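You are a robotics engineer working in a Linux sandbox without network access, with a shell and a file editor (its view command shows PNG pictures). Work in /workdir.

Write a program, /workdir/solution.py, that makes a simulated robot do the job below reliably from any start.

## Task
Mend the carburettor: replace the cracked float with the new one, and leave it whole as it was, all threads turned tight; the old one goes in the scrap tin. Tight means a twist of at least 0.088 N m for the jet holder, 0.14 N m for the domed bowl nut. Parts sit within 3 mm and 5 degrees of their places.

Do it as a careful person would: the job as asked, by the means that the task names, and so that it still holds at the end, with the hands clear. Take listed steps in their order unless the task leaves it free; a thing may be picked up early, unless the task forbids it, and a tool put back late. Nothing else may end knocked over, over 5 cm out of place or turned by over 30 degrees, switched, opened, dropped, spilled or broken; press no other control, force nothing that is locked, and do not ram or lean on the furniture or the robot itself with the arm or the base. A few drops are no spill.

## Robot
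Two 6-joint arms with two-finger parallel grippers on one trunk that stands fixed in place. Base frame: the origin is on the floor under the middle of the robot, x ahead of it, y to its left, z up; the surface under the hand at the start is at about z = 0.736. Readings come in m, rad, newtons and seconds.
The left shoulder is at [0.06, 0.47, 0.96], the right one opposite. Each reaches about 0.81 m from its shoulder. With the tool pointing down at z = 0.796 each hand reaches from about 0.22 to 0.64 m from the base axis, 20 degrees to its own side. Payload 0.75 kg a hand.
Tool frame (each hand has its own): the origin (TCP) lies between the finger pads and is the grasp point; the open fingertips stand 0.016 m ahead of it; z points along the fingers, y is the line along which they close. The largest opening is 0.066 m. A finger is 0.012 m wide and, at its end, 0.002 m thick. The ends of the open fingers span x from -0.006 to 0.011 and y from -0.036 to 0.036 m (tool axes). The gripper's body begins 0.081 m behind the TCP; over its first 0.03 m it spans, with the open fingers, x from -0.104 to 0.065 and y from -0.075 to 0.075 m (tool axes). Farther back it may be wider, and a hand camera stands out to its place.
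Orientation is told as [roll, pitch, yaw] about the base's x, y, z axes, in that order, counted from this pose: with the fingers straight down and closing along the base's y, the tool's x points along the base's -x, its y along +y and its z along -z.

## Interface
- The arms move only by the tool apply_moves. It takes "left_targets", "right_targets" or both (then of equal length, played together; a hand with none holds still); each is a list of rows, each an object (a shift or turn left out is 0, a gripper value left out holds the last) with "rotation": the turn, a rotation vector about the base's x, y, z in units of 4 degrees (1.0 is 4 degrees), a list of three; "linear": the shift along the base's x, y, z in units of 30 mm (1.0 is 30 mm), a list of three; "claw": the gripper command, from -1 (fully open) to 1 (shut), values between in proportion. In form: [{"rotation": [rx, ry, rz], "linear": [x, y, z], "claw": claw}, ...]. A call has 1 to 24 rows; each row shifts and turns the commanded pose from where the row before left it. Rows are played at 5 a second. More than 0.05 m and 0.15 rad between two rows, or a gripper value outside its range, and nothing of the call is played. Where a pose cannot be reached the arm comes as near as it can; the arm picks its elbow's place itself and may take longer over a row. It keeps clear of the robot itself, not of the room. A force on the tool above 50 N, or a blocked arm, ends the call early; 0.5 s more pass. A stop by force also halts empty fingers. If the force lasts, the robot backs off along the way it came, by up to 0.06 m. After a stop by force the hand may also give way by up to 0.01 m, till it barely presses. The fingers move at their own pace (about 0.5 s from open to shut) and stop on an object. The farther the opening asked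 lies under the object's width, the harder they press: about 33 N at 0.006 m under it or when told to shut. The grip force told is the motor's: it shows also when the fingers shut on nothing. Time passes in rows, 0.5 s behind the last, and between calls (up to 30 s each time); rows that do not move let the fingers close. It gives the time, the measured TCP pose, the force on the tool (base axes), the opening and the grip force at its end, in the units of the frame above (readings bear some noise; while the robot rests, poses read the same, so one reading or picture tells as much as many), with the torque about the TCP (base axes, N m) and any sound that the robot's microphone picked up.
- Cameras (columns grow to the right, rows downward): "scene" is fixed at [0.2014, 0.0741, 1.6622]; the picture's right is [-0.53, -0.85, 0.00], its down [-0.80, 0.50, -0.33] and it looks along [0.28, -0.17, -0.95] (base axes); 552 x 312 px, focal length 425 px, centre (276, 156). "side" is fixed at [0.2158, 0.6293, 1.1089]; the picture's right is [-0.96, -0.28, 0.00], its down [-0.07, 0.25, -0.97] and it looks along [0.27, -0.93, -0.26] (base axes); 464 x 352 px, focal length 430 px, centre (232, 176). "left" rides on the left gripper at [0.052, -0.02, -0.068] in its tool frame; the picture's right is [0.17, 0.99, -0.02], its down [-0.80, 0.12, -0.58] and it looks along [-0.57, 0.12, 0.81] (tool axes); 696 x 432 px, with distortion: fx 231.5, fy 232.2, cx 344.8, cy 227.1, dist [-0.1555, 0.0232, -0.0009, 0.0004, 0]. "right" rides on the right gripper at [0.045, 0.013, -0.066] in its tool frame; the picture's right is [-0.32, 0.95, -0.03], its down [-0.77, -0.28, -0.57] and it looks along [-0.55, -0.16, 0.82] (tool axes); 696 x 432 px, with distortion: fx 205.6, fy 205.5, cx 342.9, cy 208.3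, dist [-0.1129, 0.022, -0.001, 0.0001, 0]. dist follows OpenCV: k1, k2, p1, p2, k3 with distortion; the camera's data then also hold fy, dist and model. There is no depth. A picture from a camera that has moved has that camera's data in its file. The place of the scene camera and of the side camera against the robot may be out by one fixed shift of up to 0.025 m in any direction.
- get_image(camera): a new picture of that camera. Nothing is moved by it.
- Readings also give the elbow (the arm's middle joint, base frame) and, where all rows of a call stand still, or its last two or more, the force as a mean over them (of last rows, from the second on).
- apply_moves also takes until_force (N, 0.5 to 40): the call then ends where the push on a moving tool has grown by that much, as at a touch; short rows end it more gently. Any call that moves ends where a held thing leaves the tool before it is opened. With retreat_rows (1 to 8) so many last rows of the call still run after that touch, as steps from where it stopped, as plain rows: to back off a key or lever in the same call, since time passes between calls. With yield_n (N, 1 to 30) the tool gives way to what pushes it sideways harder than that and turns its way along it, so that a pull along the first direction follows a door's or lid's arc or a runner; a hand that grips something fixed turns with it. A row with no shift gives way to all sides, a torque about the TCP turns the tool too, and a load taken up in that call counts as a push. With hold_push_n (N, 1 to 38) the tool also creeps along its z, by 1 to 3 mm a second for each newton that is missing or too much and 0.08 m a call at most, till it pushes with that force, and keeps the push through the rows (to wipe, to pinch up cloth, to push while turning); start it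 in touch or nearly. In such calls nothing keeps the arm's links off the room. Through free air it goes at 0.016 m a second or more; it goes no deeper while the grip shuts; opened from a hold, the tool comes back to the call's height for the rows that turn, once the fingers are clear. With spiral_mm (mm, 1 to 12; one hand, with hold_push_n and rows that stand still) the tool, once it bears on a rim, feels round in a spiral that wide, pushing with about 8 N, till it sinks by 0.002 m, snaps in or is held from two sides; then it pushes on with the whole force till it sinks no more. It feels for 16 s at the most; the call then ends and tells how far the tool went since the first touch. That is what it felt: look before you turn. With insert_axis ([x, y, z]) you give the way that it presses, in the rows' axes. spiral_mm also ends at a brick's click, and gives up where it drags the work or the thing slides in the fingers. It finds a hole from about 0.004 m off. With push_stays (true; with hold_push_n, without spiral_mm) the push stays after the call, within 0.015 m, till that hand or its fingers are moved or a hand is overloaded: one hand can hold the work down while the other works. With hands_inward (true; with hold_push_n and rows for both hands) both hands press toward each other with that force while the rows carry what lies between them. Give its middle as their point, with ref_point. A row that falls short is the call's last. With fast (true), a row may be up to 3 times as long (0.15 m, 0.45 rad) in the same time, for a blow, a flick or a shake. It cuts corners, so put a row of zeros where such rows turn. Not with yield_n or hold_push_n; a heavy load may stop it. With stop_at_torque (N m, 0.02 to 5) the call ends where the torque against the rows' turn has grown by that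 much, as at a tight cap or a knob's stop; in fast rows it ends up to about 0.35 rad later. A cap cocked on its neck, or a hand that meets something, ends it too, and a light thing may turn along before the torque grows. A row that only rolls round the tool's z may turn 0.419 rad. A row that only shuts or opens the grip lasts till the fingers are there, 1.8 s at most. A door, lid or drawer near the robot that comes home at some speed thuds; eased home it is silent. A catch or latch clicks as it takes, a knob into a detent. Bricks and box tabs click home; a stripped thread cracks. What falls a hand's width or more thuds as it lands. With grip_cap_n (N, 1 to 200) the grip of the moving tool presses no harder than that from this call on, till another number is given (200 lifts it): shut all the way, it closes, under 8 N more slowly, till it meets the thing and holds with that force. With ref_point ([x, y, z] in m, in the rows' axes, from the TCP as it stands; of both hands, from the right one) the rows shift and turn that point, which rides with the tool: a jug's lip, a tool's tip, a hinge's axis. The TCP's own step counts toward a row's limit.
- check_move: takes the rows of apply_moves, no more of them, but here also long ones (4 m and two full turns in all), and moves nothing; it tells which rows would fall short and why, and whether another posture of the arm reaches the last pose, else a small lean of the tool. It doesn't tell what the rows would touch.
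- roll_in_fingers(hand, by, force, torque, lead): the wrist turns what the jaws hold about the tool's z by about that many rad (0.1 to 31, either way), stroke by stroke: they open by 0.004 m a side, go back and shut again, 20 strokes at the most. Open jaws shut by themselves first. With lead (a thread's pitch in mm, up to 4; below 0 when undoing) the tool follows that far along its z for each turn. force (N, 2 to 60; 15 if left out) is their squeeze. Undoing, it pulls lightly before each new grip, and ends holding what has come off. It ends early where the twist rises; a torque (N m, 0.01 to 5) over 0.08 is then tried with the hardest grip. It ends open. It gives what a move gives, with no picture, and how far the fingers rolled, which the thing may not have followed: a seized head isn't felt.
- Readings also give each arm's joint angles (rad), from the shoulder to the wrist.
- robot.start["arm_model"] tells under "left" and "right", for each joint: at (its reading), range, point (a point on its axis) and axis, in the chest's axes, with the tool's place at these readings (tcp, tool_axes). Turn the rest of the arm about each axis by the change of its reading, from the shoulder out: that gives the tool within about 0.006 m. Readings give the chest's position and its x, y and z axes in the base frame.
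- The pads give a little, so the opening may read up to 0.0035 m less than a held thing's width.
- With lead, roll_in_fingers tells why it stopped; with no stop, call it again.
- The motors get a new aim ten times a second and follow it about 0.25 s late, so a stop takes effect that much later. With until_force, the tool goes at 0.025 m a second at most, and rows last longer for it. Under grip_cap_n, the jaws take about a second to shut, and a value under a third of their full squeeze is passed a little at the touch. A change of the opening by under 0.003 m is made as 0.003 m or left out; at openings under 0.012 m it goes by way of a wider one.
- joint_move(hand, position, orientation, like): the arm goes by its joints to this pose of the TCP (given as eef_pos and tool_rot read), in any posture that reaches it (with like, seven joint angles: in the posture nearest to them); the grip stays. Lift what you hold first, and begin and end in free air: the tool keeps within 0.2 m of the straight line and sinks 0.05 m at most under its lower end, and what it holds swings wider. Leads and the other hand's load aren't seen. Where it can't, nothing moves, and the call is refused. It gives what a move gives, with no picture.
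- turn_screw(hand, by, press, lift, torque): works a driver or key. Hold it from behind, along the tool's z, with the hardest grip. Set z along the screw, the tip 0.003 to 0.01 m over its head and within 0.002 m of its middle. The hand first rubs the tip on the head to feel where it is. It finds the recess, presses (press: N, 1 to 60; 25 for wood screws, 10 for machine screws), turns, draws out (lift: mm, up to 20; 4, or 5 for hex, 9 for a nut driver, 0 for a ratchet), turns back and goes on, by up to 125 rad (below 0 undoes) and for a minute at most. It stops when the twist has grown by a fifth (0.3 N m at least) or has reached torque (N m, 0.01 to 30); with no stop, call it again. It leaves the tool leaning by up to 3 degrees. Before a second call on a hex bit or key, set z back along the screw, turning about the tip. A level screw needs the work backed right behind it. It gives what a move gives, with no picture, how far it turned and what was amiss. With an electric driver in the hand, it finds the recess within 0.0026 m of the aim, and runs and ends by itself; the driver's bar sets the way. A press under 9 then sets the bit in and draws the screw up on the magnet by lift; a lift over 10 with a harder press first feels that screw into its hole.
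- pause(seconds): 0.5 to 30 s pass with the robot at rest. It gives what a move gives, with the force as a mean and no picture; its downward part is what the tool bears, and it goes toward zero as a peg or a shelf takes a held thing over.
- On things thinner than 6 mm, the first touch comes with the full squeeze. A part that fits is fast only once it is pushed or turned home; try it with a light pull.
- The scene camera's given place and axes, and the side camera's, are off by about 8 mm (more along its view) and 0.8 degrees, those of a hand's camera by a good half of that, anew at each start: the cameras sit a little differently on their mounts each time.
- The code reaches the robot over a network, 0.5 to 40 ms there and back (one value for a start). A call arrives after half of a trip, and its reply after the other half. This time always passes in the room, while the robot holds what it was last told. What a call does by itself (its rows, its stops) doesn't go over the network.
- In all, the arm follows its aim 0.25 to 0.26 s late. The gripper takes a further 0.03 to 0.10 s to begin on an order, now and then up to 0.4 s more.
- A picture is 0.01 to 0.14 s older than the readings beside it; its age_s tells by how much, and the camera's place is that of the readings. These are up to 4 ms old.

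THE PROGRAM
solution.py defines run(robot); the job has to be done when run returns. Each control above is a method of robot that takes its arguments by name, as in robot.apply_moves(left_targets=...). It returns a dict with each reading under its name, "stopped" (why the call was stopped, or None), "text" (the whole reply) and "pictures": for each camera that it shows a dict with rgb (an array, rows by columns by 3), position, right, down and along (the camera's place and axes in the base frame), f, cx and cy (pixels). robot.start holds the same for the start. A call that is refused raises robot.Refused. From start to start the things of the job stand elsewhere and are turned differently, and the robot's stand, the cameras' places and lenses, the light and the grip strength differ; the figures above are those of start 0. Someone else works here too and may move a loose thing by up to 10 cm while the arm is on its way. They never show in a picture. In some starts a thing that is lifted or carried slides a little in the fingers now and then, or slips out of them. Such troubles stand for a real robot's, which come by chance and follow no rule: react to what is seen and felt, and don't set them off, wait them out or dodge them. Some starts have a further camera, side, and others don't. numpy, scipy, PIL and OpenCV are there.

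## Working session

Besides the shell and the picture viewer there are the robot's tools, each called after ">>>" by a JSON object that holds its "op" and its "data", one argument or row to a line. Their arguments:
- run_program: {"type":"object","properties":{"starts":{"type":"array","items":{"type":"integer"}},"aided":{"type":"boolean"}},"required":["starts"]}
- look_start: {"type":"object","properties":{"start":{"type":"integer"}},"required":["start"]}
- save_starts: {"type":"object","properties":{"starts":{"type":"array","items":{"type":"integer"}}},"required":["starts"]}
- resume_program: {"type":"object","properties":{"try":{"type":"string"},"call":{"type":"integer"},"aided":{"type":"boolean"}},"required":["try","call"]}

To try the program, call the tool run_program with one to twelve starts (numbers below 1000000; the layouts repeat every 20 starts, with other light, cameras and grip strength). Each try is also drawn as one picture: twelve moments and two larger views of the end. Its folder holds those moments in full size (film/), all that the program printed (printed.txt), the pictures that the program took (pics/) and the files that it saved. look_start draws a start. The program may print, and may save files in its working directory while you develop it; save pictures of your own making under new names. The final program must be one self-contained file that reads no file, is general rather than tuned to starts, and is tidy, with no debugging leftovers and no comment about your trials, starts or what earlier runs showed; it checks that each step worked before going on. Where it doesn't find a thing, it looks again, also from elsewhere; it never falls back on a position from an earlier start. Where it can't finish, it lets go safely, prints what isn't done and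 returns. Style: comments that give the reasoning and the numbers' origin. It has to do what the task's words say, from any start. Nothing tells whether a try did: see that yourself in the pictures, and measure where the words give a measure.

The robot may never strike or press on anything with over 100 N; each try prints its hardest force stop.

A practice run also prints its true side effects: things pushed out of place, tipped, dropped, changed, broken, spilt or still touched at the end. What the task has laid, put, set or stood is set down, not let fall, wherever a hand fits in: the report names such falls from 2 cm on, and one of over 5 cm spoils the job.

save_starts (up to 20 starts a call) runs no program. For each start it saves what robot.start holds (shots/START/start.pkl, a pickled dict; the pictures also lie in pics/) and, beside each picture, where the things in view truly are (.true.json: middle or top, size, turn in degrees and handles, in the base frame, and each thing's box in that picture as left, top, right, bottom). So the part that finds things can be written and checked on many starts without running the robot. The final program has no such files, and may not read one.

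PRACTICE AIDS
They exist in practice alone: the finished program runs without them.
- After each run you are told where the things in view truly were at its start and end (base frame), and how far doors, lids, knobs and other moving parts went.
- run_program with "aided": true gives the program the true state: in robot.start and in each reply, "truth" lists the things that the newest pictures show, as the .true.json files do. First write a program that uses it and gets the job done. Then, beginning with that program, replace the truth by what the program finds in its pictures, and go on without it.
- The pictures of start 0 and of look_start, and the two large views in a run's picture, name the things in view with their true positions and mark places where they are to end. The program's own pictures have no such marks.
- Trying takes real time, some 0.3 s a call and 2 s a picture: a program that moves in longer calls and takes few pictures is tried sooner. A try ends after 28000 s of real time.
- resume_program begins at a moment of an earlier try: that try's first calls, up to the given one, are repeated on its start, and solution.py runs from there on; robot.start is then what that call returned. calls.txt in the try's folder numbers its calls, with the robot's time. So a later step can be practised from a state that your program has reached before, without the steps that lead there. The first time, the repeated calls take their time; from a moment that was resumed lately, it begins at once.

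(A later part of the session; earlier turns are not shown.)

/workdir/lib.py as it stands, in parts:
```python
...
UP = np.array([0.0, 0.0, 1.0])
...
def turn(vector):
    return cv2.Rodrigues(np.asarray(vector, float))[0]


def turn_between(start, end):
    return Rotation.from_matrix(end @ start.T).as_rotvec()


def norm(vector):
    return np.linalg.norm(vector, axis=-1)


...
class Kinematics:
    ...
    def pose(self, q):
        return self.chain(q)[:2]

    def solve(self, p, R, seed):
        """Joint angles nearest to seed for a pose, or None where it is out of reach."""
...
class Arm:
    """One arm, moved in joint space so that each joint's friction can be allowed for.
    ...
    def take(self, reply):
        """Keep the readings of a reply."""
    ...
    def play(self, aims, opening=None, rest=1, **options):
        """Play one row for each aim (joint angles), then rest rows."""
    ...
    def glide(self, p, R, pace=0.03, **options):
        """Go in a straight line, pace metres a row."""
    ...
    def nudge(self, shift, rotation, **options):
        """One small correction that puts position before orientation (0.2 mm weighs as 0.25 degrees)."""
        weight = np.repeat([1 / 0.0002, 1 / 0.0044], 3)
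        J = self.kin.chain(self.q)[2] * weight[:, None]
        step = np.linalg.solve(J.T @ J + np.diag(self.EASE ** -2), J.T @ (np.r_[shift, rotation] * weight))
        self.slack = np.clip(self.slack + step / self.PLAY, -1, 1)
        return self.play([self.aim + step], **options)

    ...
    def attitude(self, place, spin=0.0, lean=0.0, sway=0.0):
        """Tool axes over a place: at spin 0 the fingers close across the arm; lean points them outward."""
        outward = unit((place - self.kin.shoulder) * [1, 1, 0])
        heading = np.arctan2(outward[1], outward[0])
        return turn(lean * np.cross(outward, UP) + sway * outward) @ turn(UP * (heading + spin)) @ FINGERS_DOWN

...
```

>>> {"op": "run_program", "data": {
  "starts": [2,13,17,21,28,35,38,50],
  "aided": true
}}

```text
start 2: the program ran to its end; ended at 295 s after 283 calls; force stops 0; side effects: none; picture: runs/006_start2/film.png
truly, at the start (base frame, m): carburettor body middle [0.345, -0.001, 0.817], turned -79.0 degrees; float middle [0.404, -0.256, 0.762], turned -23.0 degrees; float bowl middle [0.345, -0.001, 0.854], turned -79.0 degrees; red fibre washer middle [0.345, -0.001, 0.879], turned -79.0 degrees; domed bowl nut middle [0.345, -0.001, 0.888], turned -79.0 degrees; scrap tin top [0.479, 0.072, 0.75], turned -102.0 degrees; scrap tin middle [0.479, 0.072, 0.758], turned -102.0 degrees; carburettor parts board middle [0.451, -0.285, 0.754], turned -85.0 degrees
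truly, at the end (base frame, m): carburettor body middle [0.345, -0.001, 0.817], turned -79.0 degrees; float middle [0.404, -0.256, 0.762], turned -23.0 degrees; float bowl middle [0.345, -0.001, 0.854], turned -79.0 degrees; domed bowl nut middle [0.345, -0.001, 0.888], turned -79.0 degrees; scrap tin top [0.479, 0.072, 0.75], turned -102.0 degrees; carburettor parts board middle [0.451, -0.285, 0.754], turned -85.0 degrees
right lean 0.00 [ 0.4 -0.4  0.3] [0.6 1.6 0.2] n -1 [-0.3 -0.4  2.3] [-0.4  0.3  0.2]
right lean 0.00 [ -0.8  -2.2 -10.7] [-0.8  0.5 -0.1] n -1 [-0.5  0.2  1.3] [ 0.1 -0.1  0.2]
right lean 0.00 [ 0.3 -1.5  4.2] [ 0.3 -0.2 -0.5] n 7 [-0.1 -0.  -0.4] [-0.1  0.1  0. ]
right lean 0.00 [ 1.1  1.  -8.4] [-0.5  0.2 -0.1] n -1 [0.1 0.3 1.5] [ 0.1 -0.2  0.1]
right lean 0.00 [-0.8 -1.   3.5] [ 0.5 -0.   0.4] n -1 [-0.5  0.6  0.6] [ 0.2  0.2 -0. ]
right lean 0.00 [-0.7 -0.2  1.5] [0.1 0.  0.4] n 9 [ 0.3  0.2 -0.3] [ 0.1  0.2 -0. ]
right lean 0.00 [-1.  -1.4  1.4] [-0.  -0.   0.3] n -1 [-0.2  0.5  0.5] [-0.3  0.3  0. ]
right lean 0.00 [1.  1.  0.8] [ 0.5 -0.7 -0. ] n -1 [-0.9 -0.2 -0.8] [-0.2  0.1  0. ]
right lean 0.00 [ 2.2  1.2 -4.2] [-0.4  0.8 -0.1] n 3 [-0.3 -0.3 -0.1] [-0.1  0.3 -0.2]
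left lean 0.00 [-1.2  0.3  1.1] [-1.   1.5 -0.3] n -1 [ 0.9 -1.3 -3.4] [-0.1 -0.1  0.1]
left lean 0.00 [-0.4  0.6 -4.3] [0.5 0.3 0.1] n 5 [-0.1 -0.3 -0.2] [ 0.1  0.1 -0.1]
left lean 0.00 [-0.8  0.8  8.6] [-0.7 -0.7 -0.1] n 3 [-0.3  0.1 -0.2] [-0.3  0.   0.2]
left lean 0.00 [ 1.4 -0.7 -8.4] [0.7 0.2 0.1] n -1 [-0.3  0.5 -0.6] [ 0.   0.  -0.1]
left lean 0.05 [-0.9  0.   5.8] [-0.4 -0.4  0. ] n 1 [-0.3 -0.1  0.2] [-0.4 -0.2  0.3]
left lean 0.00 [ 2.  -1.   4.4] [-0.4 -0.5 -0.3] n -1 [-0.7  0.4 -1.2] [0.2 0.2 0.1]
left lean 0.00 [ 1.6 -1.4  4.8] [-0.3 -0.5 -0.4] n 11 [-0.4 -0.2 -0.1] [0.2 0.2 0. ]
left lean 0.00 [-1.6  1.7 -5.6] [ 0.6  0.6 -0.2] n -1 [ 1.3 -1.7  0.9] [-0.5 -0.5  0. ]
left lean 0.05 [0.4 1.1 4.5] [-0.2 -0.4  0.3] n -1 [ -0.    0.8 -11.7] [0.8 0.7 0.1]

start 13: the program ran to its end; ended at 301 s after 291 calls; force stops 0; side effects: none; picture: runs/006_start13/film.png
truly, at the start (base frame, m): carburettor body middle [0.478, -0.074, 0.806], turned -81.0 degrees; float middle [0.447, -0.289, 0.75], turned 30.0 degrees; float bowl middle [0.478, -0.074, 0.843], turned -81.0 degrees; red fibre washer middle [0.478, -0.074, 0.869], turned -81.0 degrees; domed bowl nut middle [0.478, -0.074, 0.878], turned -81.0 degrees; scrap tin top [0.464, 0.076, 0.738], turned -89.0 degrees; scrap tin middle [0.464, 0.076, 0.747], turned -89.0 degrees; carburettor parts board middle [0.499, -0.296, 0.742], turned -82.0 degrees
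truly, at the end (base frame, m): carburettor body middle [0.478, -0.074, 0.806], turned -81.0 degrees; float middle [0.447, -0.289, 0.75], turned 30.0 degrees; float bowl middle [0.478, -0.074, 0.843], turned -81.0 degrees; red fibre washer middle [0.478, -0.074, 0.869], turned -81.0 degrees; domed bowl nut middle [0.478, -0.074, 0.878], turned -81.0 degrees; scrap tin top [0.464, 0.076, 0.738], turned -89.0 degrees; carburettor parts board middle [0.499, -0.296, 0.742], turned -82.0 degrees
right lean 0.05 [ 0.1 -0.4 -1.3] [1.2 1.4 0.6] n -1 [0.6 0.5 2.3] [ 0.1 -0.2  0. ]
right lean 0.00 [-1.4  0.7 -0.8] [0.1 0.3 0. ] n -1 [ 0.3 -0.2  1. ] [-0.1  0.1 -0.1]
right lean 0.05 [-0.1 -0.   0.2] [ 0.2 -0.1  0.2] n 0 [-0.1 -0.   0.2] [ 0.2 -0.1  0.2]
right lean 0.00 [ 1.5 -0.2 -5. ] [-0.2  0.   0. ] n -1 [-0.2  1.4  5.8] [ 0.2 -0.2  0.1]
right lean 0.00 [-1.6 -3.7 -0.1] [0.  0.2 0.1] n -1 [0.6 0.2 0.6] [ 0.1 -0.2  0.1]
right lean 0.00 [0.9 1.2 1. ] [ 0.1 -0.3  0.1] n -1 [1.1 0.8 0.6] [ 0.  -0.1 -0. ]
right lean 0.00 [-2.1 -1.3  2.2] [ 0.1 -0.3 -0. ] n -1 [ 0.1 -0.6  0.1] [-0.1  0.3  0.1]
right lean 0.00 [-0.7  0.7  0. ] [-0.   0.1  0.2] n 3 [-0.   0.3  0. ] [-0.   0.1  0. ]
right lean 0.00 [ 2.1  1.6 -6.5] [-0.3  0.5 -0.2] n -1 [-1.  -0.8  0.4] [-0.2 -0.1 -0.2]
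left lean 0.55 [-0.7  1.  -1.9] [-0.2  1.7 -0.6] n -1 [ 0.2  0.6 18.1] [-0.5 -0.5 -0. ]
left lean 0.50 [-1.3  1.5 -9. ] [0.3 0.4 0.1] n -1 [ 1.1 -0.8  4.5] [-0.4 -0.5  0.1]
left lean 0.60 [-1.3 -0.4 -4.4] [ 0.3  0.5 -0.4] n 10 [-0.   0.2  0.4] [-0.  -0.  -0.1]
left lean 0.55 [-0.4 -0.8 -6.6] [0.3 0.4 0.3] n -1 [-0.4  0.2 -0.2] [ 0.  -0.3  0.1]
left lean 0.00 [ 1.3  1.5 -0.5] [0.5 0.3 0.9] n 3 [ 0.1 -0.2  0.2] [0.3 0.1 0.1]
left lean 0.00 [-0.4 -0.1  9.6] [-0.8 -0.8 -0.7] n 3 [-0.2  0.3  0. ] [-0.  -0.2  0.1]
left lean 0.00 [-2.6  1.4 -1.5] [-0.1  0.5 -0.4] n -1 [ 0.5 -0.4  1.8] [ 0.1  0.1 -0.3]
left lean 0.00 [ 1.4 -0.2  0.2] [-0.1 -0.1  0.3] n -1 [-0.6  0.9 -0.8] [0.3 0.3 0.2]
left lean 0.00 [ 1.5 -2.7  9.7] [-0.7 -0.7  0.3] n -1 [-0.5 -0.1  3.4] [0.3 0.1 0.1]

start 17: the program ran to its end; ended at 239 s after 222 calls; force stops 0; side effects: none; picture: runs/006_start17/film.png
truly, at the start (base frame, m): carburettor body middle [0.312, 0.14, 0.817], turned -70.0 degrees; float middle [0.33, -0.017, 0.764], turned 51.0 degrees; float bowl middle [0.312, 0.14, 0.852], turned -70.0 degrees; red fibre washer middle [0.312, 0.14, 0.876], turned -70.0 degrees; domed bowl nut middle [0.312, 0.14, 0.885], turned -70.0 degrees; scrap tin top [0.342, 0.279, 0.753], turned -73.0 degrees; carburettor parts board middle [0.393, -0.105, 0.756], turned -78.0 degrees; scrap tin middle [0.342, 0.279, 0.762], turned -73.0 degrees; carburettor leaflet middle [0.672, 0.206, 0.881], turned -77.0 degrees
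truly, at the end (base frame, m): carburettor body middle [0.312, 0.14, 0.817], turned -70.0 degrees; float middle [0.33, -0.017, 0.764], turned 51.0 degrees; float bowl middle [0.312, 0.14, 0.852], turned -70.0 degrees; domed bowl nut middle [0.312, 0.14, 0.885], turned -70.0 degrees; scrap tin top [0.342, 0.279, 0.753], turned -73.0 degrees; scrap tin middle [0.342, 0.279, 0.762], turned -73.0 degrees
right lean 0.45 [-0.  -1.5 -3.5] [-0.2  1.7  0.9] n 7 [ 0.2 -0.  -0.4] [-0.4  0.2 -0.1]
right lean 0.40 [-0.4 -1.4  2.8] [ 0.1 -0.2  0.2] n -1 [ 0.1  0.1 -2.4] [-0.1  0.  -0.1]
right lean 0.45 [ 1.7 -0.3 -6.7] [-0.4  0.3  0.2] n 2 [-0.3 -0.2  0.2] [-0.4  0.3 -0. ]
right lean 0.45 [-0.  -0.3 -3.9] [-0.4  0.1 -0.2] n 2 [-0.2 -0.3  0.1] [-0.3 -0.1  0.1]
right lean 0.00 [ 0.5 -1.8  4.4] [ 0.8 -1.1 -0.7] n -1 [-0.6  0.1 -1. ] [-0.1  0.2 -0. ]
right lean 0.00 [-1.6 -1.7  1.5] [-0.2  0.   0.3] n 6 [0.1 0.2 0.4] [-0.1  0.1 -0. ]
right lean 0.00 [ 0.3 -0.8  2. ] [-0. -0. -0.] n -1 [ 0.3  0.3 -0.5] [-0.1  0.1 -0. ]
right lean 0.00 [ 0.8  0.1 -0.1] [ 0.1 -0.4  0. ] n 7 [-0.1 -0.  -0.1] [0.2 0.  0. ]
right lean 0.00 [ 2.5  0.9 -5. ] [-0.8  0.5 -0.4] n 5 [-0.2  0.3  0.1] [-0.2  0.3 -0. ]
left lean 0.00 [ 2.4 -1.9 -2.3] [-1.1  0.5  0.2] n 6 [ 0.1 -0.4  0.1] [-0.2 -0.3  0.2]
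left lean 0.00 [0.3 0.1 6.5] [-0.6 -0.1  0.2] n 4 [-0.4 -0.2 -0.1] [ 0.3  0.1 -0.1]
left lean 0.00 [ 0.9  1.  -0.9] [-0.3  0.1  0.3] n 2 [-0.2 -0.2  0.2] [0.  0.2 0.3]
left lean 0.00 [ 0.8 -0.4 -3.2] [ 0.1 -0.1 -0.1] n 13 [-0.2 -0.1  0. ] [-0.2  0.1 -0.4]
left lean 0.00 [-0.6  1.   1. ] [0.3 0.1 0. ] n -1 [ 0.2  0.  -0.2] [-0.2 -0.   0. ]
left lean 0.00 [-0.8  0.   2.1] [-0.1 -0.4  0. ] n 6 [ 0.3 -0.1 -0.1] [0.1 0.1 0. ]
left lean 0.00 [ 1.5 -0.5  0.6] [-0.4 -0.2  0. ] n 1 [ 0.2  0.2 -0.2] [-0.3 -0.   0. ]
left lean 0.00 [-0.2  0.2  1.1] [ 0.2 -0.2 -0.2] n 1 [-0.1  0.2 -0. ] [ 0.2 -0.2 -0.2]
left lean 0.00 [-0.5 -2.1 -1.5] [0.3 0.3 0.2] n -1 [-0.2  0.4  0.2] [-0.1  0.2 -0.1]

start 21: the program ran to its end; ended at 313 s after 300 calls; force stops 0; side effects: none; picture: runs/006_start21/film.png
truly, at the start (base frame, m): carburettor body middle [0.435, -0.051, 0.806], turned -96.0 degrees; float middle [0.373, -0.168, 0.749], turned -100.0 degrees; float bowl middle [0.435, -0.051, 0.843], turned -96.0 degrees; red fibre washer middle [0.435, -0.051, 0.87], turned -96.0 degrees; domed bowl nut middle [0.435, -0.051, 0.879], turned -96.0 degrees; scrap tin top [0.467, 0.115, 0.736], turned -73.0 degrees; scrap tin middle [0.467, 0.115, 0.744], turned -73.0 degrees; carburettor parts board middle [0.401, -0.26, 0.74], turned -93.0 degrees
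truly, at the end (base frame, m): carburettor body middle [0.435, -0.051, 0.806], turned -96.0 degrees; float middle [0.373, -0.168, 0.749], turned -100.0 degrees; float bowl middle [0.435, -0.051, 0.843], turned -96.0 degrees; red fibre washer middle [0.435, -0.051, 0.87], turned -96.0 degrees; domed bowl nut middle [0.435, -0.051, 0.879], turned -96.0 degrees; scrap tin top [0.467, 0.115, 0.736], turned -73.0 degrees; carburettor parts board middle [0.401, -0.26, 0.74], turned -93.0 degrees
right lean 0.00 [-0.5 -2.1 -1.4] [ 1.   1.3 -0.3] n -1 [ 0.5 -0.2 -3. ] [-0.1  0.1 -0. ]
right lean 0.00 [ 1.   1.2 -1.2] [-0.1  0.4  0. ] n 1 [ 0.3  0.3 -0.1] [-0.1  0.4  0. ]
right lean 0.00 [ 1.  -0.   6.6] [ 0.5 -0.8  0. ] n -1 [ 0.2  0.3 -3.4] [0.1 0.1 0. ]
right lean 0.00 [ 1.2 -0.4 -2.1] [-0.5  0.1 -0. ] n -1 [ 0.4 -0.4  1.5] [ 0.2 -0.1 -0.1]
right lean 0.00 [ 3.6 -0.3  6.1] [ 0.2 -0.2  0.5] n -1 [0.9 0.7 1.6] [ 0.3 -0.4 -0. ]
right lean 0.00 [ 0.2 -1.   3.1] [ 0.2 -0.2  0.5] n -1 [-0.6  0.3 -0.3] [-0.1  0.1 -0. ]
right lean 0.00 [-0.6 -1.8  0.8] [ 0.2 -0.   0. ] n -1 [-0.7 -0.4 -0.9] [-0.1  0.4  0.2]
right lean 0.00 [-1.2  0.2  1. ] [ 0.1  0.1 -0.3] n 12 [-0.   0.5  0. ] [-0.1  0.1 -0.2]
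right lean 0.00 [ 2.1 -0.5 -2.4] [-0.1 -0.1 -0.5] n 11 [-0.  -0.4  0.2] [ 0.1 -0.1  0. ]
left lean 0.35 [1.5 1.8 0.7] [-0.5  1.6 -0.4] n -1 [0.1 0.  5.7] [-0.3 -0.1  0.4]
left lean 0.30 [ 0.5 -0.4  7. ] [-0.6 -0.4 -0.1] n -1 [-0.   0.  -3.6] [0.1 0.1 0.1]
left lean 0.35 [0.6 0.6 9.2] [-0.7 -0.5 -0.1] n -1 [ 0.3  1.3 -9.2] [ 0.7  0.4 -0. ]
left lean 0.35 [ 0.1 -1.9 12.2] [-0.6 -0.6 -0.1] n -1 [0.8 0.2 4.3] [-0.2 -0.1  0.1]
left lean 0.00 [ 3.8 -2.  -3.5] [ 0.2 -0.1 -0. ] n 4 [ 0.2 -0.3  0.1] [0.1 0.1 0. ]
left lean 0.00 [-1.3  0.8  5.9] [-0.5 -0.4 -0.1] n 5 [0.1 0.2 0.3] [-0.1 -0.2  0.2]
left lean 0.00 [-1.   0.1  0.5] [-0.1  0.2  0. ] n -1 [-0.2 -1.  -1. ] [-0.   0.2 -0.2]
left lean 0.00 [ 0.4  1.4 -2.2] [ 0.3 -0.1 -0.2] n 9 [-0.2 -0.1  0.2] [-0.1 -0.1 -0.2]
left lean 0.00 [ 0.4 -2.4  1.3] [ 0. -0.  0.] n -1 [ 0.6 -0.5  1.7] [-0.2 -0.4  0.1]

start 28: the program ran to its end; ended at 302 s after 288 calls; force stops 0; side effects: none; picture: runs/006_start28/film.png
truly, at the start (base frame, m): carburettor body middle [0.371, 0.011, 0.818], turned -85.0 degrees; float middle [0.402, -0.224, 0.763], turned -49.0 degrees; float bowl middle [0.371, 0.011, 0.855], turned -85.0 degrees; red fibre washer middle [0.371, 0.011, 0.881], turned -85.0 degrees; domed bowl nut middle [0.371, 0.011, 0.89], turned -85.0 degrees; scrap tin top [0.44, 0.175, 0.751], turned -39.0 degrees; scrap tin middle [0.44, 0.175, 0.759], turned -39.0 degrees; carburettor parts board middle [0.447, -0.18, 0.755], turned -75.0 degrees; carburettor leaflet middle [0.723, 0.058, 0.88], turned -74.0 degrees
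truly, at the end (base frame, m): carburettor body middle [0.371, 0.011, 0.818], turned -85.0 degrees; float middle [0.402, -0.224, 0.763], turned -49.0 degrees; float bowl middle [0.371, 0.011, 0.855], turned -85.0 degrees; red fibre washer middle [0.371, 0.011, 0.881], turned -85.0 degrees; domed bowl nut middle [0.371, 0.011, 0.89], turned -85.0 degrees; scrap tin top [0.44, 0.175, 0.751], turned -39.0 degrees; scrap tin middle [0.44, 0.175, 0.759], turned -39.0 degrees; carburettor parts board middle [0.447, -0.18, 0.755], turned -75.0 degrees
right lean 0.05 [-1.1 -2.5 -0.1] [0.4 1.8 0.5] n -1 [ 0.6  0.9 -3.8] [-0.1  0.1 -0. ]
right lean 0.00 [-1.  -2.3  3.1] [-0.1  0.1  0.5] n 1 [ 0.3 -0.3 -0.1] [-0.2 -0.   0.4]
right lean 0.05 [1.6 1.9 1.9] [ 0.8 -0.4 -0.3] n 7 [0.1 0.1 0.3] [ 0.1 -0.2 -0. ]
right lean 0.00 [-0.4 -0.  -0.7] [ 0.2  0.2 -0.2] n -1 [-0.6 -0.5 21.5] [ 1.1 -0.7  0.1]
right lean 0.00 [-3.3 -2.9 -9.7] [-0.6  0.7  0.3] n -1 [-0.8  1.5  1.4] [ 0.3 -0.1  0.2]
right lean 0.00 [ 2.  -0.7  7.2] [ 0.6 -0.8  0.2] n -1 [1.8 1.2 1.9] [ 0.1 -0.2  0.1]
right lean 0.00 [-0.2  1.   3.1] [ 0.5 -0.1 -0. ] n 9 [0.2 0.4 0.1] [-0.  -0.   0.1]
right lean 0.00 [-0.8 -0.2  0.2] [ 0.   0.  -0.1] n -1 [-2.7 -2.3 -3.1] [-0.5  0.5 -0.1]
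right lean 0.00 [ 1.3  1.2 -5. ] [-0.4  0.7 -0.2] n 5 [-0.  -0.2  0.3] [-0.  -0.   0.1]
left lean 0.00 [-0.9 -0.1 -0.7] [-1.2  1.3 -0.2] n -1 [-0.7  1.  -2. ] [ 0.7  0.4 -0. ]
left lean 0.00 [-0.1 -0.1 -6.6] [ 0.2  0.1 -0. ] n -1 [-0.1  0.1 -0.8] [-0.2  0.  -0.1]
left lean 0.00 [-0.9  1.1  5.3] [-0.1 -0.4  0.2] n -1 [-0.5 -1.1  0.5] [-0.  -0.  -0.3]
left lean 0.00 [ 1.6 -0.5 -6.4] [0.4 0.3 0.3] n -1 [-0.4  0.5  0.1] [-0.3 -0.   0.1]
left lean 0.00 [ 1.5 -0.5  3.1] [ 0.3 -0.1 -0.5] n 4 [-0.  -0.1  0.1] [0.2 0.1 0.3]
left lean 0.00 [ 0.1 -1.2  6. ] [-0.7 -0.7 -0.1] n -1 [-0.1 -0.9 -0.4] [0.1 0.1 0. ]
left lean 0.00 [ 1.  -1.   1.2] [-0.4 -0.5  0. ] n 13 [ 0.2 -0.1 -0.3] [-0.1  0.1 -0.1]
left lean 0.00 [ 2.3 -0.4  2.8] [-0.2 -0.2 -0. ] n 5 [-0.   0.4  0. ] [0.3 0.2 0. ]
left lean 0.00 [ 2.  -1.9 -5. ] [0.8 0.7 0.1] n -1 [ 0.4 -0.1  1.2] [-0.2  0.   0. ]

start 35: the program ran to its end; ended at 301 s after 291 calls; force stops 0; side effects: none; picture: runs/006_start35/film.png
truly, at the start (base frame, m): carburettor body middle [0.371, -0.155, 0.813], turned -82.0 degrees; float middle [0.346, -0.294, 0.759], turned 3.0 degrees; float bowl middle [0.371, -0.155, 0.849], turned -82.0 degrees; red fibre washer middle [0.371, -0.155, 0.874], turned -82.0 degrees; domed bowl nut middle [0.371, -0.155, 0.883], turned -82.0 degrees; scrap tin top [0.4, -0.022, 0.747], turned -106.0 degrees; scrap tin middle [0.4, -0.022, 0.755], turned -106.0 degrees; carburettor parts board middle [0.371, -0.391, 0.751], turned -94.0 degrees
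truly, at the end (base frame, m): carburettor body middle [0.371, -0.155, 0.813], turned -82.0 degrees; float middle [0.346, -0.294, 0.759], turned 3.0 degrees; float bowl middle [0.371, -0.155, 0.849], turned -82.0 degrees; red fibre washer middle [0.371, -0.155, 0.874], turned -82.0 degrees; domed bowl nut middle [0.371, -0.155, 0.883], turned -82.0 degrees; scrap tin top [0.4, -0.022, 0.747], turned -106.0 degrees; carburettor parts board middle [0.371, -0.391, 0.751], turned -94.0 degrees
right lean 0.00 [ 1.7  1.7 -0.2] [ 1.5  0.6 -0.4] n 13 [-0.  -0.1 -0.1] [ 0.2 -0.  -0.1]
right lean 0.00 [-1.4  0.5 -0.4] [ 0.  -0.1 -0.1] n 5 [ 0.1 -0.4 -0.2] [-0.4  0.   0. ]
right lean 0.00 [ 0.2 -0.8 -1.1] [0.1 0.1 0.3] n 3 [ 0.1 -0.1  0.3] [0.1 0.2 0. ]
right lean 0.00 [ 0.4  1.2 -3.1] [-0.4  0.2 -0.2] n -1 [ 1.  -0.6 -0.1] [ 0.2 -0.2 -0.2]
right lean 0.00 [3.4 1.3 6.5] [ 0.2 -0.8  0.3] n -1 [-0.7 -1.6 -0.2] [-0.   0.2 -0.2]
right lean 0.00 [-1.8  0.9  1.3] [0.1 0.1 0.2] n -1 [-1.5 -0.1 -1. ] [ 0.1  0.4 -0.2]
right lean 0.00 [-2.2 -0.6  0.2] [-0.3  0.2 -0. ] n -1 [-0.2 -0.3 -0.3] [0.1 0.  0.2]
right lean 0.00 [-1.1 -0.1  0.3] [-0.4  0.   0.1] n 11 [-0.   0.3 -0.3] [ 0.  -0.1  0.1]
right lean 0.00 [ 2.  -0.1  1.4] [-0.1 -0.  -0.4] n 3 [ 0.2 -0.2  0.4] [0.1 0.  0.1]
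left lean 0.65 [ 1.1  3.4 -6.3] [ 0.2  1.6 -0.6] n 7 [-0.1 -0.3 -0. ] [0.  0.1 0.1]
left lean 0.60 [0.4 0.5 5.1] [-0.4 -0.4 -0. ] n -1 [-0.1  0.5 -1.2] [ 0.5 -0.  -0.1]
left lean 0.65 [-0.3  0.9 -1.1] [0.  0.6 0.1] n 5 [-0.1  0.4  0.1] [0.1 0.1 0.1]
left lean 0.60 [1.4 0.6 5.8] [-0.5 -0.4  0.2] n -1 [-1.1  0.1 -9.6] [ 0.9  0.4 -0.1]
left lean 0.15 [ 2.7  0.6 13. ] [-0.9 -1.1  0.7] n -1 [0.1 0.7 0.3] [ 0.  -0.  -0.1]
left lean 0.05 [-2.4  1.8  1.2] [-0.2 -0.1 -0.1] n -1 [ 1.1 -1.1  3.3] [-0.2 -0.1  0.3]
left lean 0.00 [-0.6  2.7 -0.3] [ 0.  -0.  -0.5] n -1 [ 1.2 -0.5  1.8] [-0.2 -0.1  0.2]
left lean 0.00 [-0.3  0.5 -4. ] [ 0.1  0.1 -0.3] n -1 [ 1.2 -0.5  2.4] [-0.3 -0.1  0.1]
left lean 0.15 [ 0.8 -2.2  3.1] [ 0.  -0.3  0.1] n -1 [-0.1  0.3 -2.6] [ 0.3  0.2 -0.2]

start 38: the program ran to its end; ended at 277 s after 264 calls; force stops 0; side effects: none; picture: runs/006_start38/film.png
truly, at the start (base frame, m): carburettor body middle [0.328, 0.002, 0.8], turned -86.0 degrees; float middle [0.383, -0.324, 0.746], turned -82.0 degrees; float bowl middle [0.328, 0.002, 0.835], turned -86.0 degrees; red fibre washer middle [0.328, 0.002, 0.859], turned -86.0 degrees; domed bowl nut middle [0.328, 0.002, 0.868], turned -86.0 degrees; scrap tin top [0.51, 0.049, 0.735], turned -121.0 degrees; carburettor parts board middle [0.44, -0.296, 0.738], turned -90.0 degrees; scrap tin middle [0.51, 0.049, 0.743], turned -121.0 degrees; carburettor leaflet middle [0.733, -0.064, 0.863], turned -95.0 degrees
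truly, at the end (base frame, m): carburettor body middle [0.328, 0.002, 0.8], turned -86.0 degrees; float middle [0.383, -0.324, 0.746], turned -82.0 degrees; float bowl middle [0.328, 0.002, 0.835], turned -86.0 degrees; domed bowl nut middle [0.328, 0.002, 0.868], turned -86.0 degrees; scrap tin top [0.51, 0.049, 0.735], turned -121.0 degrees; carburettor parts board middle [0.44, -0.296, 0.738], turned -90.0 degrees
right lean 0.00 [ 1.4 -0.6  1. ] [0.6 1.8 0.4] n -1 [-0.   0.8  0.9] [-0.   0.3 -0.1]
right lean 0.00 [ 0.5 -1.9  0.7] [-0.  -0.2  0.2] n 11 [-0.1 -0.4 -0.2] [-0.3  0.  -0. ]
right lean 0.00 [0.6 0.4 0.2] [ 0.3 -0.2  0. ] n 4 [ 0.1 -0.  -0. ] [ 0.1  0.3 -0.1]
right lean 0.00 [ 0.5  1.7 -5.2] [-0.3 -0.2 -0. ] n 9 [ 0.1 -0.1  0.3] [ 0.  -0.2 -0. ]
right lean 0.00 [-1.1  0.6  5.6] [ 0.4 -0.4  0.2] n 8 [ 0.1 -0.1 -0.3] [ 0.  -0.1  0. ]
right lean 0.00 [-1.4 -1.   1.7] [-0.1 -0.2  0.1] n -1 [ 0.5  1.  -0.2] [ 0.1  0.2 -0.1]
right lean 0.00 [-0.9 -1.1  2.1] [ 0.2 -0.1 -0. ] n 5 [-0.2  0.4 -0.1] [-0.1  0.2 -0.1]
right lean 0.00 [ 0.6 -0.2 -0.8] [-0.  -0.2  0. ] n 6 [ 0.1 -0.3 -0.3] [0.1 0.2 0. ]
right lean 0.00 [ 2.9 -0.6 -1.9] [-0.6  0.3 -0.6] n 7 [-0.1 -0.3 -0.2] [ 0.2 -0.1 -0. ]
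left lean 0.00 [-0.4  1.5  0.4] [-0.2  1.5  0.2] n 13 [-0.  -0.4  0.1] [ 0.1  0.1 -0.1]
left lean 0.00 [0.1 1.3 2.5] [-0.1 -0.1 -0.1] n -1 [-0.6  0.4 -3.1] [ 0.2  0.1 -0. ]
left lean 0.00 [-0.9  1.5  4. ] [0.2 0.2 0.1] n 9 [-0.2  0.   0.2] [0.1 0.1 0. ]
left lean 0.00 [-0.1 -0.9 -8.2] [ 0.7  0.4 -0.1] n -1 [-0.9  1.5  1.3] [ 0.1  0.2 -0. ]
left lean 0.20 [-0.1  1.6  5.5] [-0.3 -0.2  0.1] n -1 [ 0.2 -0.4  4.3] [-0.2 -0.3 -0.1]
left lean 0.10 [-0.   0.3  7.1] [-0.5 -0.7 -0.1] n 3 [-0.1  0.3 -0.1] [ 0.  -0.1  0.2]
left lean 0.10 [-1.4  0.1 -0.4] [-0.   0.1 -0.2] n -1 [ 0.1  0.2 -1.7] [ 0.  -0.1  0. ]
left lean 0.05 [-0.2 -0.1  6.1] [-0.4 -0.4 -0. ] n 1 [0.1 0.2 0.2] [-0.3 -0.3  0.1]
left lean 0.20 [ 0.4 -2.4 -2.6] [-0.   0.2  0.1] n -1 [0.3 0.1 4.7] [-0.1 -0.1 -0.3]

start 50: the program ran to its end; ended at 317 s after 307 calls; force stops 0; side effects: none; picture: runs/006_start50/film.png
truly, at the start (base frame, m): carburettor body middle [0.336, -0.048, 0.811], turned -122.0 degrees; float middle [0.314, -0.186, 0.757], turned 8.0 degrees; float bowl middle [0.336, -0.048, 0.847], turned -122.0 degrees; red fibre washer middle [0.336, -0.048, 0.872], turned -122.0 degrees; domed bowl nut middle [0.336, -0.048, 0.881], turned -122.0 degrees; scrap tin top [0.452, 0.036, 0.745], turned -123.0 degrees; scrap tin middle [0.452, 0.036, 0.754], turned -123.0 degrees; carburettor parts board middle [0.316, -0.298, 0.749], turned -112.0 degrees; carburettor leaflet middle [0.7, -0.09, 0.874], turned -102.0 degrees
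truly, at the end (base frame, m): carburettor body middle [0.336, -0.048, 0.811], turned -122.0 degrees; float middle [0.314, -0.186, 0.757], turned 8.0 degrees; float bowl middle [0.336, -0.048, 0.847], turned -122.0 degrees; red fibre washer middle [0.336, -0.048, 0.872], turned -122.0 degrees; domed bowl nut middle [0.336, -0.048, 0.881], turned -122.0 degrees; scrap tin top [0.452, 0.036, 0.745], turned -123.0 degrees; carburettor parts board middle [0.316, -0.298, 0.749], turned -112.0 degrees
right lean 0.00 [ 1.4 -1.3  0.3] [0.6 1.5 0.1] n -1 [ 0.5 -0.4 -1.9] [-0.3  0.1 -0.1]
right lean 0.00 [-1.2  0.2  3.3] [0.2 0.  0.1] n -1 [0.7 0.3 0.1] [-0.2  0.2  0.1]
right lean 0.00 [0.8 0.2 1.6] [ 0.4 -0.3 -0.3] n 13 [-0.2 -0.   0.4] [-0.2 -0.   0.1]
right lean 0.00 [ 0.7  1.6 -6.2] [ 0.1  0.4 -0. ] n 7 [ 0.3  0.1 -0.3] [-0.1 -0.1 -0. ]
right lean 0.00 [ 2.4 -0.8  8.2] [ 0.5 -0.8  0. ] n -1 [1.4 0.1 0.2] [ 0.1 -0.2 -0.1]
right lean 0.00 [ 0.7 -0.6  2.6] [ 0.1 -0.3  0.2] n -1 [-0.5 -0.9 -0.7] [-0.   0.2 -0.1]
right lean 0.00 [-0.5  0.6  0.7] [ 0.3 -0.2  0.3] n -1 [-1.8 -0.7 -1.6] [-0.3  0.5 -0.1]
right lean 0.00 [-1.1 -0.3  1.1] [0.2 0.1 0.3] n 8 [ 0.4 -0.2  0. ] [-0.1  0.1  0. ]
right lean 0.00 [1.5 0.6 0.9] [-0.5 -0.  -0.9] n 6 [-0.1 -0.1  0.3] [ 0.1 -0.2 -0. ]
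left lean 0.10 [-0.5 -0.3 -0.1] [-0.8  2.  -0.4] n -1 [-0.5 -0.9 -2.5] [0.1 0.  0.1]
left lean 0.05 [ 0.1  0.6 11.6] [-0.9 -0.3  0.1] n -1 [ 0.6 -0.2  1.8] [-0.  -0.2 -0. ]
left lean 0.10 [ 0.1 -1.3 -0.6] [-0.1 -0.1 -0. ] n -1 [-0.9  0.  -0.7] [ 0.1  0.1 -0.1]
left lean 0.05 [-0.9  0.4 -1.3] [-0.1 -0.   0.3] n -1 [-0.1 -0.3 16.7] [-1.2 -0.8 -0. ]
left lean 0.10 [1.9 0.6 2.6] [-0.1  0.1 -0.1] n -1 [-0.4  0.5 -3.5] [0.7 0.5 0.1]
left lean 0.00 [-1.   0.1  3.9] [-0.4 -0.2 -0.2] n -1 [ 0.1  0.6 -2.5] [0.1 0.1 0. ]
left lean 0.00 [ 1.5 -1.2 10.9] [-0.8 -0.7  0. ] n -1 [-2.5  2.  -4.8] [ 0.5  0.5 -0.1]
left lean 0.00 [ 1.8 -2.1  1.5] [-0.2 -0.2 -0. ] n -1 [0.5 0.1 3.8] [-0.  0. -0.]
left lean 0.10 [ 0.3 -0.7 -3. ] [ 0.   0.2 -0.2] n 1 [-0.2 -0.4 -0.1] [ 0.   0.2 -0.2]
```

```bash
cd /workdir; cat runs/006_start13/printed.txt | tr -s ' '; cat runs/006*/printed.txt | grep -o " n -\?[0-9]*" | sort -k2 -n | uniq -c | tr -s ' \n' ' '
```

```text
right lean 0.05 [ 0.1 -0.4 -1.3] [1.2 1.4 0.6] n -1 [0.6 0.5 2.3] [ 0.1 -0.2 0. ]
right lean 0.00 [-1.4 0.7 -0.8] [0.1 0.3 0. ] n -1 [ 0.3 -0.2 1. ] [-0.1 0.1 -0.1]
right lean 0.05 [-0.1 -0. 0.2] [ 0.2 -0.1 0.2] n 0 [-0.1 -0. 0.2] [ 0.2 -0.1 0.2]
right lean 0.00 [ 1.5 -0.2 -5. ] [-0.2 0. 0. ] n -1 [-0.2 1.4 5.8] [ 0.2 -0.2 0.1]
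right lean 0.00 [-1.6 -3.7 -0.1] [0. 0.2 0.1] n -1 [0.6 0.2 0.6] [ 0.1 -0.2 0.1]
right lean 0.00 [0.9 1.2 1. ] [ 0.1 -0.3 0.1] n -1 [1.1 0.8 0.6] [ 0. -0.1 -0. ]
right lean 0.00 [-2.1 -1.3 2.2] [ 0.1 -0.3 -0. ] n -1 [ 0.1 -0.6 0.1] [-0.1 0.3 0.1]
right lean 0.00 [-0.7 0.7 0. ] [-0. 0.1 0.2] n 3 [-0. 0.3 0. ] [-0. 0.1 0. ]
right lean 0.00 [ 2.1 1.6 -6.5] [-0.3 0.5 -0.2] n -1 [-1. -0.8 0.4] [-0.2 -0.1 -0.2]
left lean 0.55 [-0.7 1. -1.9] [-0.2 1.7 -0.6] n -1 [ 0.2 0.6 18.1] [-0.5 -0.5 -0. ]
left lean 0.50 [-1.3 1.5 -9. ] [0.3 0.4 0.1] n -1 [ 1.1 -0.8 4.5] [-0.4 -0.5 0.1]
left lean 0.60 [-1.3 -0.4 -4.4] [ 0.3 0.5 -0.4] n 10 [-0. 0.2 0.4] [-0. -0. -0.1]
left lean 0.55 [-0.4 -0.8 -6.6] [0.3 0.4 0.3] n -1 [-0.4 0.2 -0.2] [ 0. -0.3 0.1]
left lean 0.00 [ 1.3 1.5 -0.5] [0.5 0.3 0.9] n 3 [ 0.1 -0.2 0.2] [0.3 0.1 0.1]
left lean 0.00 [-0.4 -0.1 9.6] [-0.8 -0.8 -0.7] n 3 [-0.2 0.3 0. ] [-0. -0.2 0.1]
left lean 0.00 [-2.6 1.4 -1.5] [-0.1 0.5 -0.4] n -1 [ 0.5 -0.4 1.8] [ 0.1 0.1 -0.3]
left lean 0.00 [ 1.4 -0.2 0.2] [-0.1 -0.1 0.3] n -1 [-0.6 0.9 -0.8] [0.3 0.3 0.2]
left lean 0.00 [ 1.5 -2.7 9.7] [-0.7 -0.7 0.3] n -1 [-0.5 -0.1 3.4] [0.3 0.1 0.1]
 83 n -1 1 n 0 7 n 1 3 n 2 8 n 3 4 n 4 8 n 5 5 n 6 7 n 7 2 n 8 5 n 9 1 n 10 4 n 11 1 n 12 5 n 13 
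```

```bash
cd /workdir; cp lib.py solution.py; cat >> solution.py <<'E'
import pickle,sys
def run(robot):
    np.set_printoptions(suppress=True,linewidth=200,precision=1); f=open('o.txt','w')
    arms={s:Arm(robot,s) for s in ('right','left')}
    def park(a):
        p=np.array([.30,.50*(1 if a.side=='left' else -1),1.0]); a.glide(p,a.attitude(p))
    for a in arms.values(): park(a)
    a=arms['right']; p=np.array([.371,.011,.925]); R=a.attitude(p); q0=a.kin.solve(p,R,a.q); B=turn(UP*q0[0])
    def rep(t):
        pa,Ra=a.kin.pose(a.aim)
        print(t,'aim',((a.aim-q0)*1e3)[[1,2,4]].round(),'q',((a.q-q0)*1e3)[[1,2,4]].round(),'pa',(pa-p)@B*1e3,'p',(a.p-p)@B*1e3,'F',(a.force@B).round(),file=f)
    a.glide(p+[.02,0,0],a.attitude(p,0,.05)); rep('g')
    p=p+[0,0,.025]; q0=a.kin.solve(p,R,a.q)
    a.glide(p,R); rep('g')
    for i in range(22):
        a.nudge(p-a.p,.7*turn_between(a.R,R)); rep('n')
        if i>9: a.take(robot.pause(seconds=1)); rep('   p')
    f.close()
E
```

```text
(no output)
```

>>> {"op": "run_program", "data": {
  "starts": [28],
  "aided": true
}}

```text
start 28: the program ran to its end; ended at 52 s after 38 calls; force stops 0; side effects: none; picture: runs/007_start28/film.png
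truly, at the start (base frame, m): carburettor body middle [0.371, 0.011, 0.818], turned -85.0 degrees; float middle [0.402, -0.224, 0.763], turned -49.0 degrees; float bowl middle [0.371, 0.011, 0.855], turned -85.0 degrees; red fibre washer middle [0.371, 0.011, 0.881], turned -85.0 degrees; domed bowl nut middle [0.371, 0.011, 0.89], turned -85.0 degrees; scrap tin top [0.44, 0.175, 0.751], turned -39.0 degrees; scrap tin middle [0.44, 0.175, 0.759], turned -39.0 degrees; carburettor parts board middle [0.447, -0.18, 0.755], turned -75.0 degrees; carburettor leaflet middle [0.723, 0.058, 0.88], turned -74.0 degrees
truly, at the end (base frame, m): carburettor body middle [0.371, 0.011, 0.818], turned -85.0 degrees; float middle [0.402, -0.224, 0.763], turned -49.0 degrees; float bowl middle [0.371, 0.011, 0.855], turned -85.0 degrees; red fibre washer middle [0.371, 0.011, 0.881], turned -85.0 degrees; domed bowl nut middle [0.371, 0.011, 0.89], turned -85.0 degrees; scrap tin top [0.44, 0.175, 0.751], turned -39.0 degrees; scrap tin middle [0.44, 0.175, 0.759], turned -39.0 degrees; carburettor parts board middle [0.447, -0.18, 0.755], turned -75.0 degrees; carburettor leaflet middle [0.723, 0.058, 0.88], turned -74.0 degrees
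```

```bash
cd /workdir; cat runs/007_start28/o.txt | tr -s ' ' | sed 's/\. / /g; s/\.\]/]/g'
```

```text
g aim [ 38 -16 -61] q [ 22 10 -65] pa [ 13.2 -7.1 -17.1] p [ 10.2 -9.5 -15.5] F [-12 -0 -2]
g aim [ 16 -26 4] q [ 11 -21 14] pa [ 2.3 2.4 -1.7] p [-0.2 -0.4 0 ] F [-8 -0 -2]
n aim [ 16 -26 3] q [ 17 -35 20] pa [ 2.6 2.8 -1.7] p [0.3 0.8 0.6] F [-6 -1 -1]
n aim [ 16 -23 3] q [ 11 -17 8] pa [ 2.3 2 -2.3] p [ 0.6 0.6 -1.5] F [ 3 -1 1]
n aim [ 14 -26 7] q [ 20 -22 12] pa [ 1.8 1.4 -0.8] p [ 0.3 0.6 -4.7] F [ 6 -1 1]
n aim [ 12 -37 16] q [ 11 -15 15] pa [1.4 0.8 3.9] p [-1.2 0.9 -1.8] F [-6 -0 -2]
n aim [ 12 -43 14] q [ 43 -114 64] pa [ 2.5 -0.1 5.7] p [0.9 1.2 8.1] F [-5 -1 -0]
n aim [ 14 -19 5] q [35 7 -4] pa [ 1.3 -1.3 -2.4] p [ -0.9 -0.1 -22.1] F [ 6 -0 -0]
n aim [ 5 -76 43] q [ 52 -156 85] pa [ 0.6 -1.2 19.5] p [ 1.2 0.1 15.3] F [1 0 0]
n aim [ 9 -33 26] q [ 37 -40 38] pa [-1.1 -1.3 4.2] p [-2.8 -0.4 -9.6] F [6 0 0]
n aim [ 7 -61 31] q [ 62 -143 87] pa [ 1.4 -0.9 13.9] p [-0.6 -0.6 6.1] F [ 0 -0 -0]
n aim [ 9 -45 19] q [ 51 -117 64] pa [ 1.9 -0.3 7.8] p [ 1.1 -0.6 4.7] F [-3 -1 -0]
n aim [ 10 -30 15] q [ 30 -22 20] pa [0.7 0.3 3 ] p [ -1.5 -0.7 -11 ] F [-3 1 -2]
 p aim [ 10 -30 15] q [ 29 -33 26] pa [0.7 0.3 3 ] p [-1.1 -0.6 -6.7] F [-5 -0 -1]
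n aim [ 8 -48 22] q [ 23 -76 47] pa [1.7 0.9 9.8] p [-0.2 0.1 8.6] F [-5 0 -1]
 p aim [ 8 -48 22] q [ 26 -81 50] pa [1.7 0.9 9.8] p [-0.1 0 8.7] F [-5 -1 -2]
n aim [ 10 -24 6] q [ 29 -53 29] pa [1.7 0.9 1 ] p [ 0.6 -0.1 -1.4] F [ 3 -0 2]
 p aim [ 10 -24 6] q [ 34 -61 34] pa [1.7 0.9 1 ] p [ 0.6 -0.1 -1.5] F [4 1 1]
n aim [ 9 -26 10] q [ 31 -33 21] pa [1.2 1 2.5] p [-0.3 -0.1 -8.1] F [6 0 1]
 p aim [ 9 -26 10] q [ 35 -34 21] pa [1.2 1 2.5] p [ -0.3 0.1 -10 ] F [ 7 -0 0]
n aim [ 4 -52 26] q [ 19 -70 40] pa [ 1.2 1 12.5] p [0.6 0.3 9.4] F [ 4 -0 -0]
 p aim [ 4 -52 26] q [ 29 -69 42] pa [ 1.2 1 12.5] p [-0 0 3.6] F [ 3 -0 0]
n aim [ 5 -41 19] q [8 4 3] pa [1.3 1 9 ] p [-1.3 0.2 -6.1] F [-4 -1 -3]
 p aim [ 5 -41 19] q [ 12 -12 14] pa [1.3 1 9 ] p [-1.4 0.4 -3.4] F [-4 -1 -2]
n aim [ 5 -51 20] q [ 3 -32 20] pa [ 2.5 0.5 12.4] p [0 0.5 7.7] F [-4 -1 -2]
 p aim [ 5 -51 20] q [ 3 -32 20] pa [ 2.5 0.5 12.4] p [0 0.5 7.7] F [-4 -0 -2]
n aim [ 7 -30 7] q [11 -7 3] pa [2.5 0 4.7] p [ 0.2 0.4 -4.4] F [-4 -1 -1]
 p aim [ 7 -30 7] q [ 9 -25 14] pa [2.5 0 4.7] p [0.3 0.2 2.2] F [-7 0 -1]
n aim [ 8 -23 4] q [ 21 22 -15] pa [ 2.2 -0.2 2.5] p [ -0.5 0.4 -18.3] F [ 8 -0 0]
 p aim [ 8 -23 4] q [ 21 22 -15] pa [ 2.2 -0.2 2.5] p [ -0.5 0.4 -18.3] F [ 6 -0 -1]
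n aim [ -0 -71 36] q [ 22 -121 73] pa [ 1.3 -0.6 20.6] p [-0.4 -0.1 22.5] F [-5 -0 0]
 p aim [ -0 -71 36] q [ 22 -121 73] pa [ 1.3 -0.6 20.6] p [-0.4 -0.1 22.5] F [-5 -0 -0]
n aim [ 8 -8 2] q [ 19 -38 21] pa [ 0.6 -0.5 -2.1] p [ 0.6 -0.1 0.1] F [-4 0 0]
 p aim [ 8 -8 2] q [ 16 -31 19] pa [ 0.6 -0.5 -2.1] p [-0.1 0.1 -0.4] F [-8 0 -1]
n aim [ 7 -8 2] q [ 16 -31 19] pa [ 0.7 -0.6 -1.7] p [-0.1 0.1 -0.4] F [-8 0 -1]
 p aim [ 7 -8 2] q [ 18 -33 21] pa [ 0.7 -0.6 -1.7] p [-0 -0 -0.4] F [-7 0 -0]
```

```bash
cd /workdir; cp lib.py solution.py; cat >> solution.py <<'E'
import pickle,sys
def run(robot):
    a=Arm(robot,'right'); out={}; rng=np.random.default_rng(int(a.p[0]*1e4))
    for r,z in ((.576,.89),(.53,.9),(.46,.87),(.38,.80),(.56,.80)):
        for pol in range(7):
            p=np.array([.06+r,-.47,z]); R=a.attitude(p)
            a.glide(p+[-.04,.05,.03],R); a.glide(p,R); L=[]
            for i in range(22):
                e,er=p-a.p,turn_between(a.R,R); L.append(np.r_[e,er,a.aim,a.q,a.force])
                pa,Ra=a.kin.pose(a.aim); dz=er*max(0,1-.008/norm(er))
                if pol==0: a.play([a.kin.solve(pa+e*[.5,.5,.4],turn(.5*er)@Ra,a.aim)])
                if pol==1: a.play([a.kin.solve(pa+e*[.6,.6,.4],turn(dz)@Ra,a.aim)],rest=4)
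                if pol==2: a.nudge(.5*e,.4*er)
                if pol==3: a.nudge(e*[.6,.6,.4],dz)
                if pol==4: a.nudge(e*[.6,.6,.4],dz,rest=4)
                if pol==5: a.nudge(e*[.3,.3,.25],dz,rest=4)
                if pol==6:
                    q=a.kin.solve(pa+e*[.6,.6,.4],turn(dz)@Ra,a.aim); a.play([a.aim+(q-a.aim)*k/5 for k in range(1,6)],rest=2)
            out[r,z,pol]=np.array(L)
    pickle.dump(out,open('log.pkl','wb'))
E
```

```text
(no output)
```

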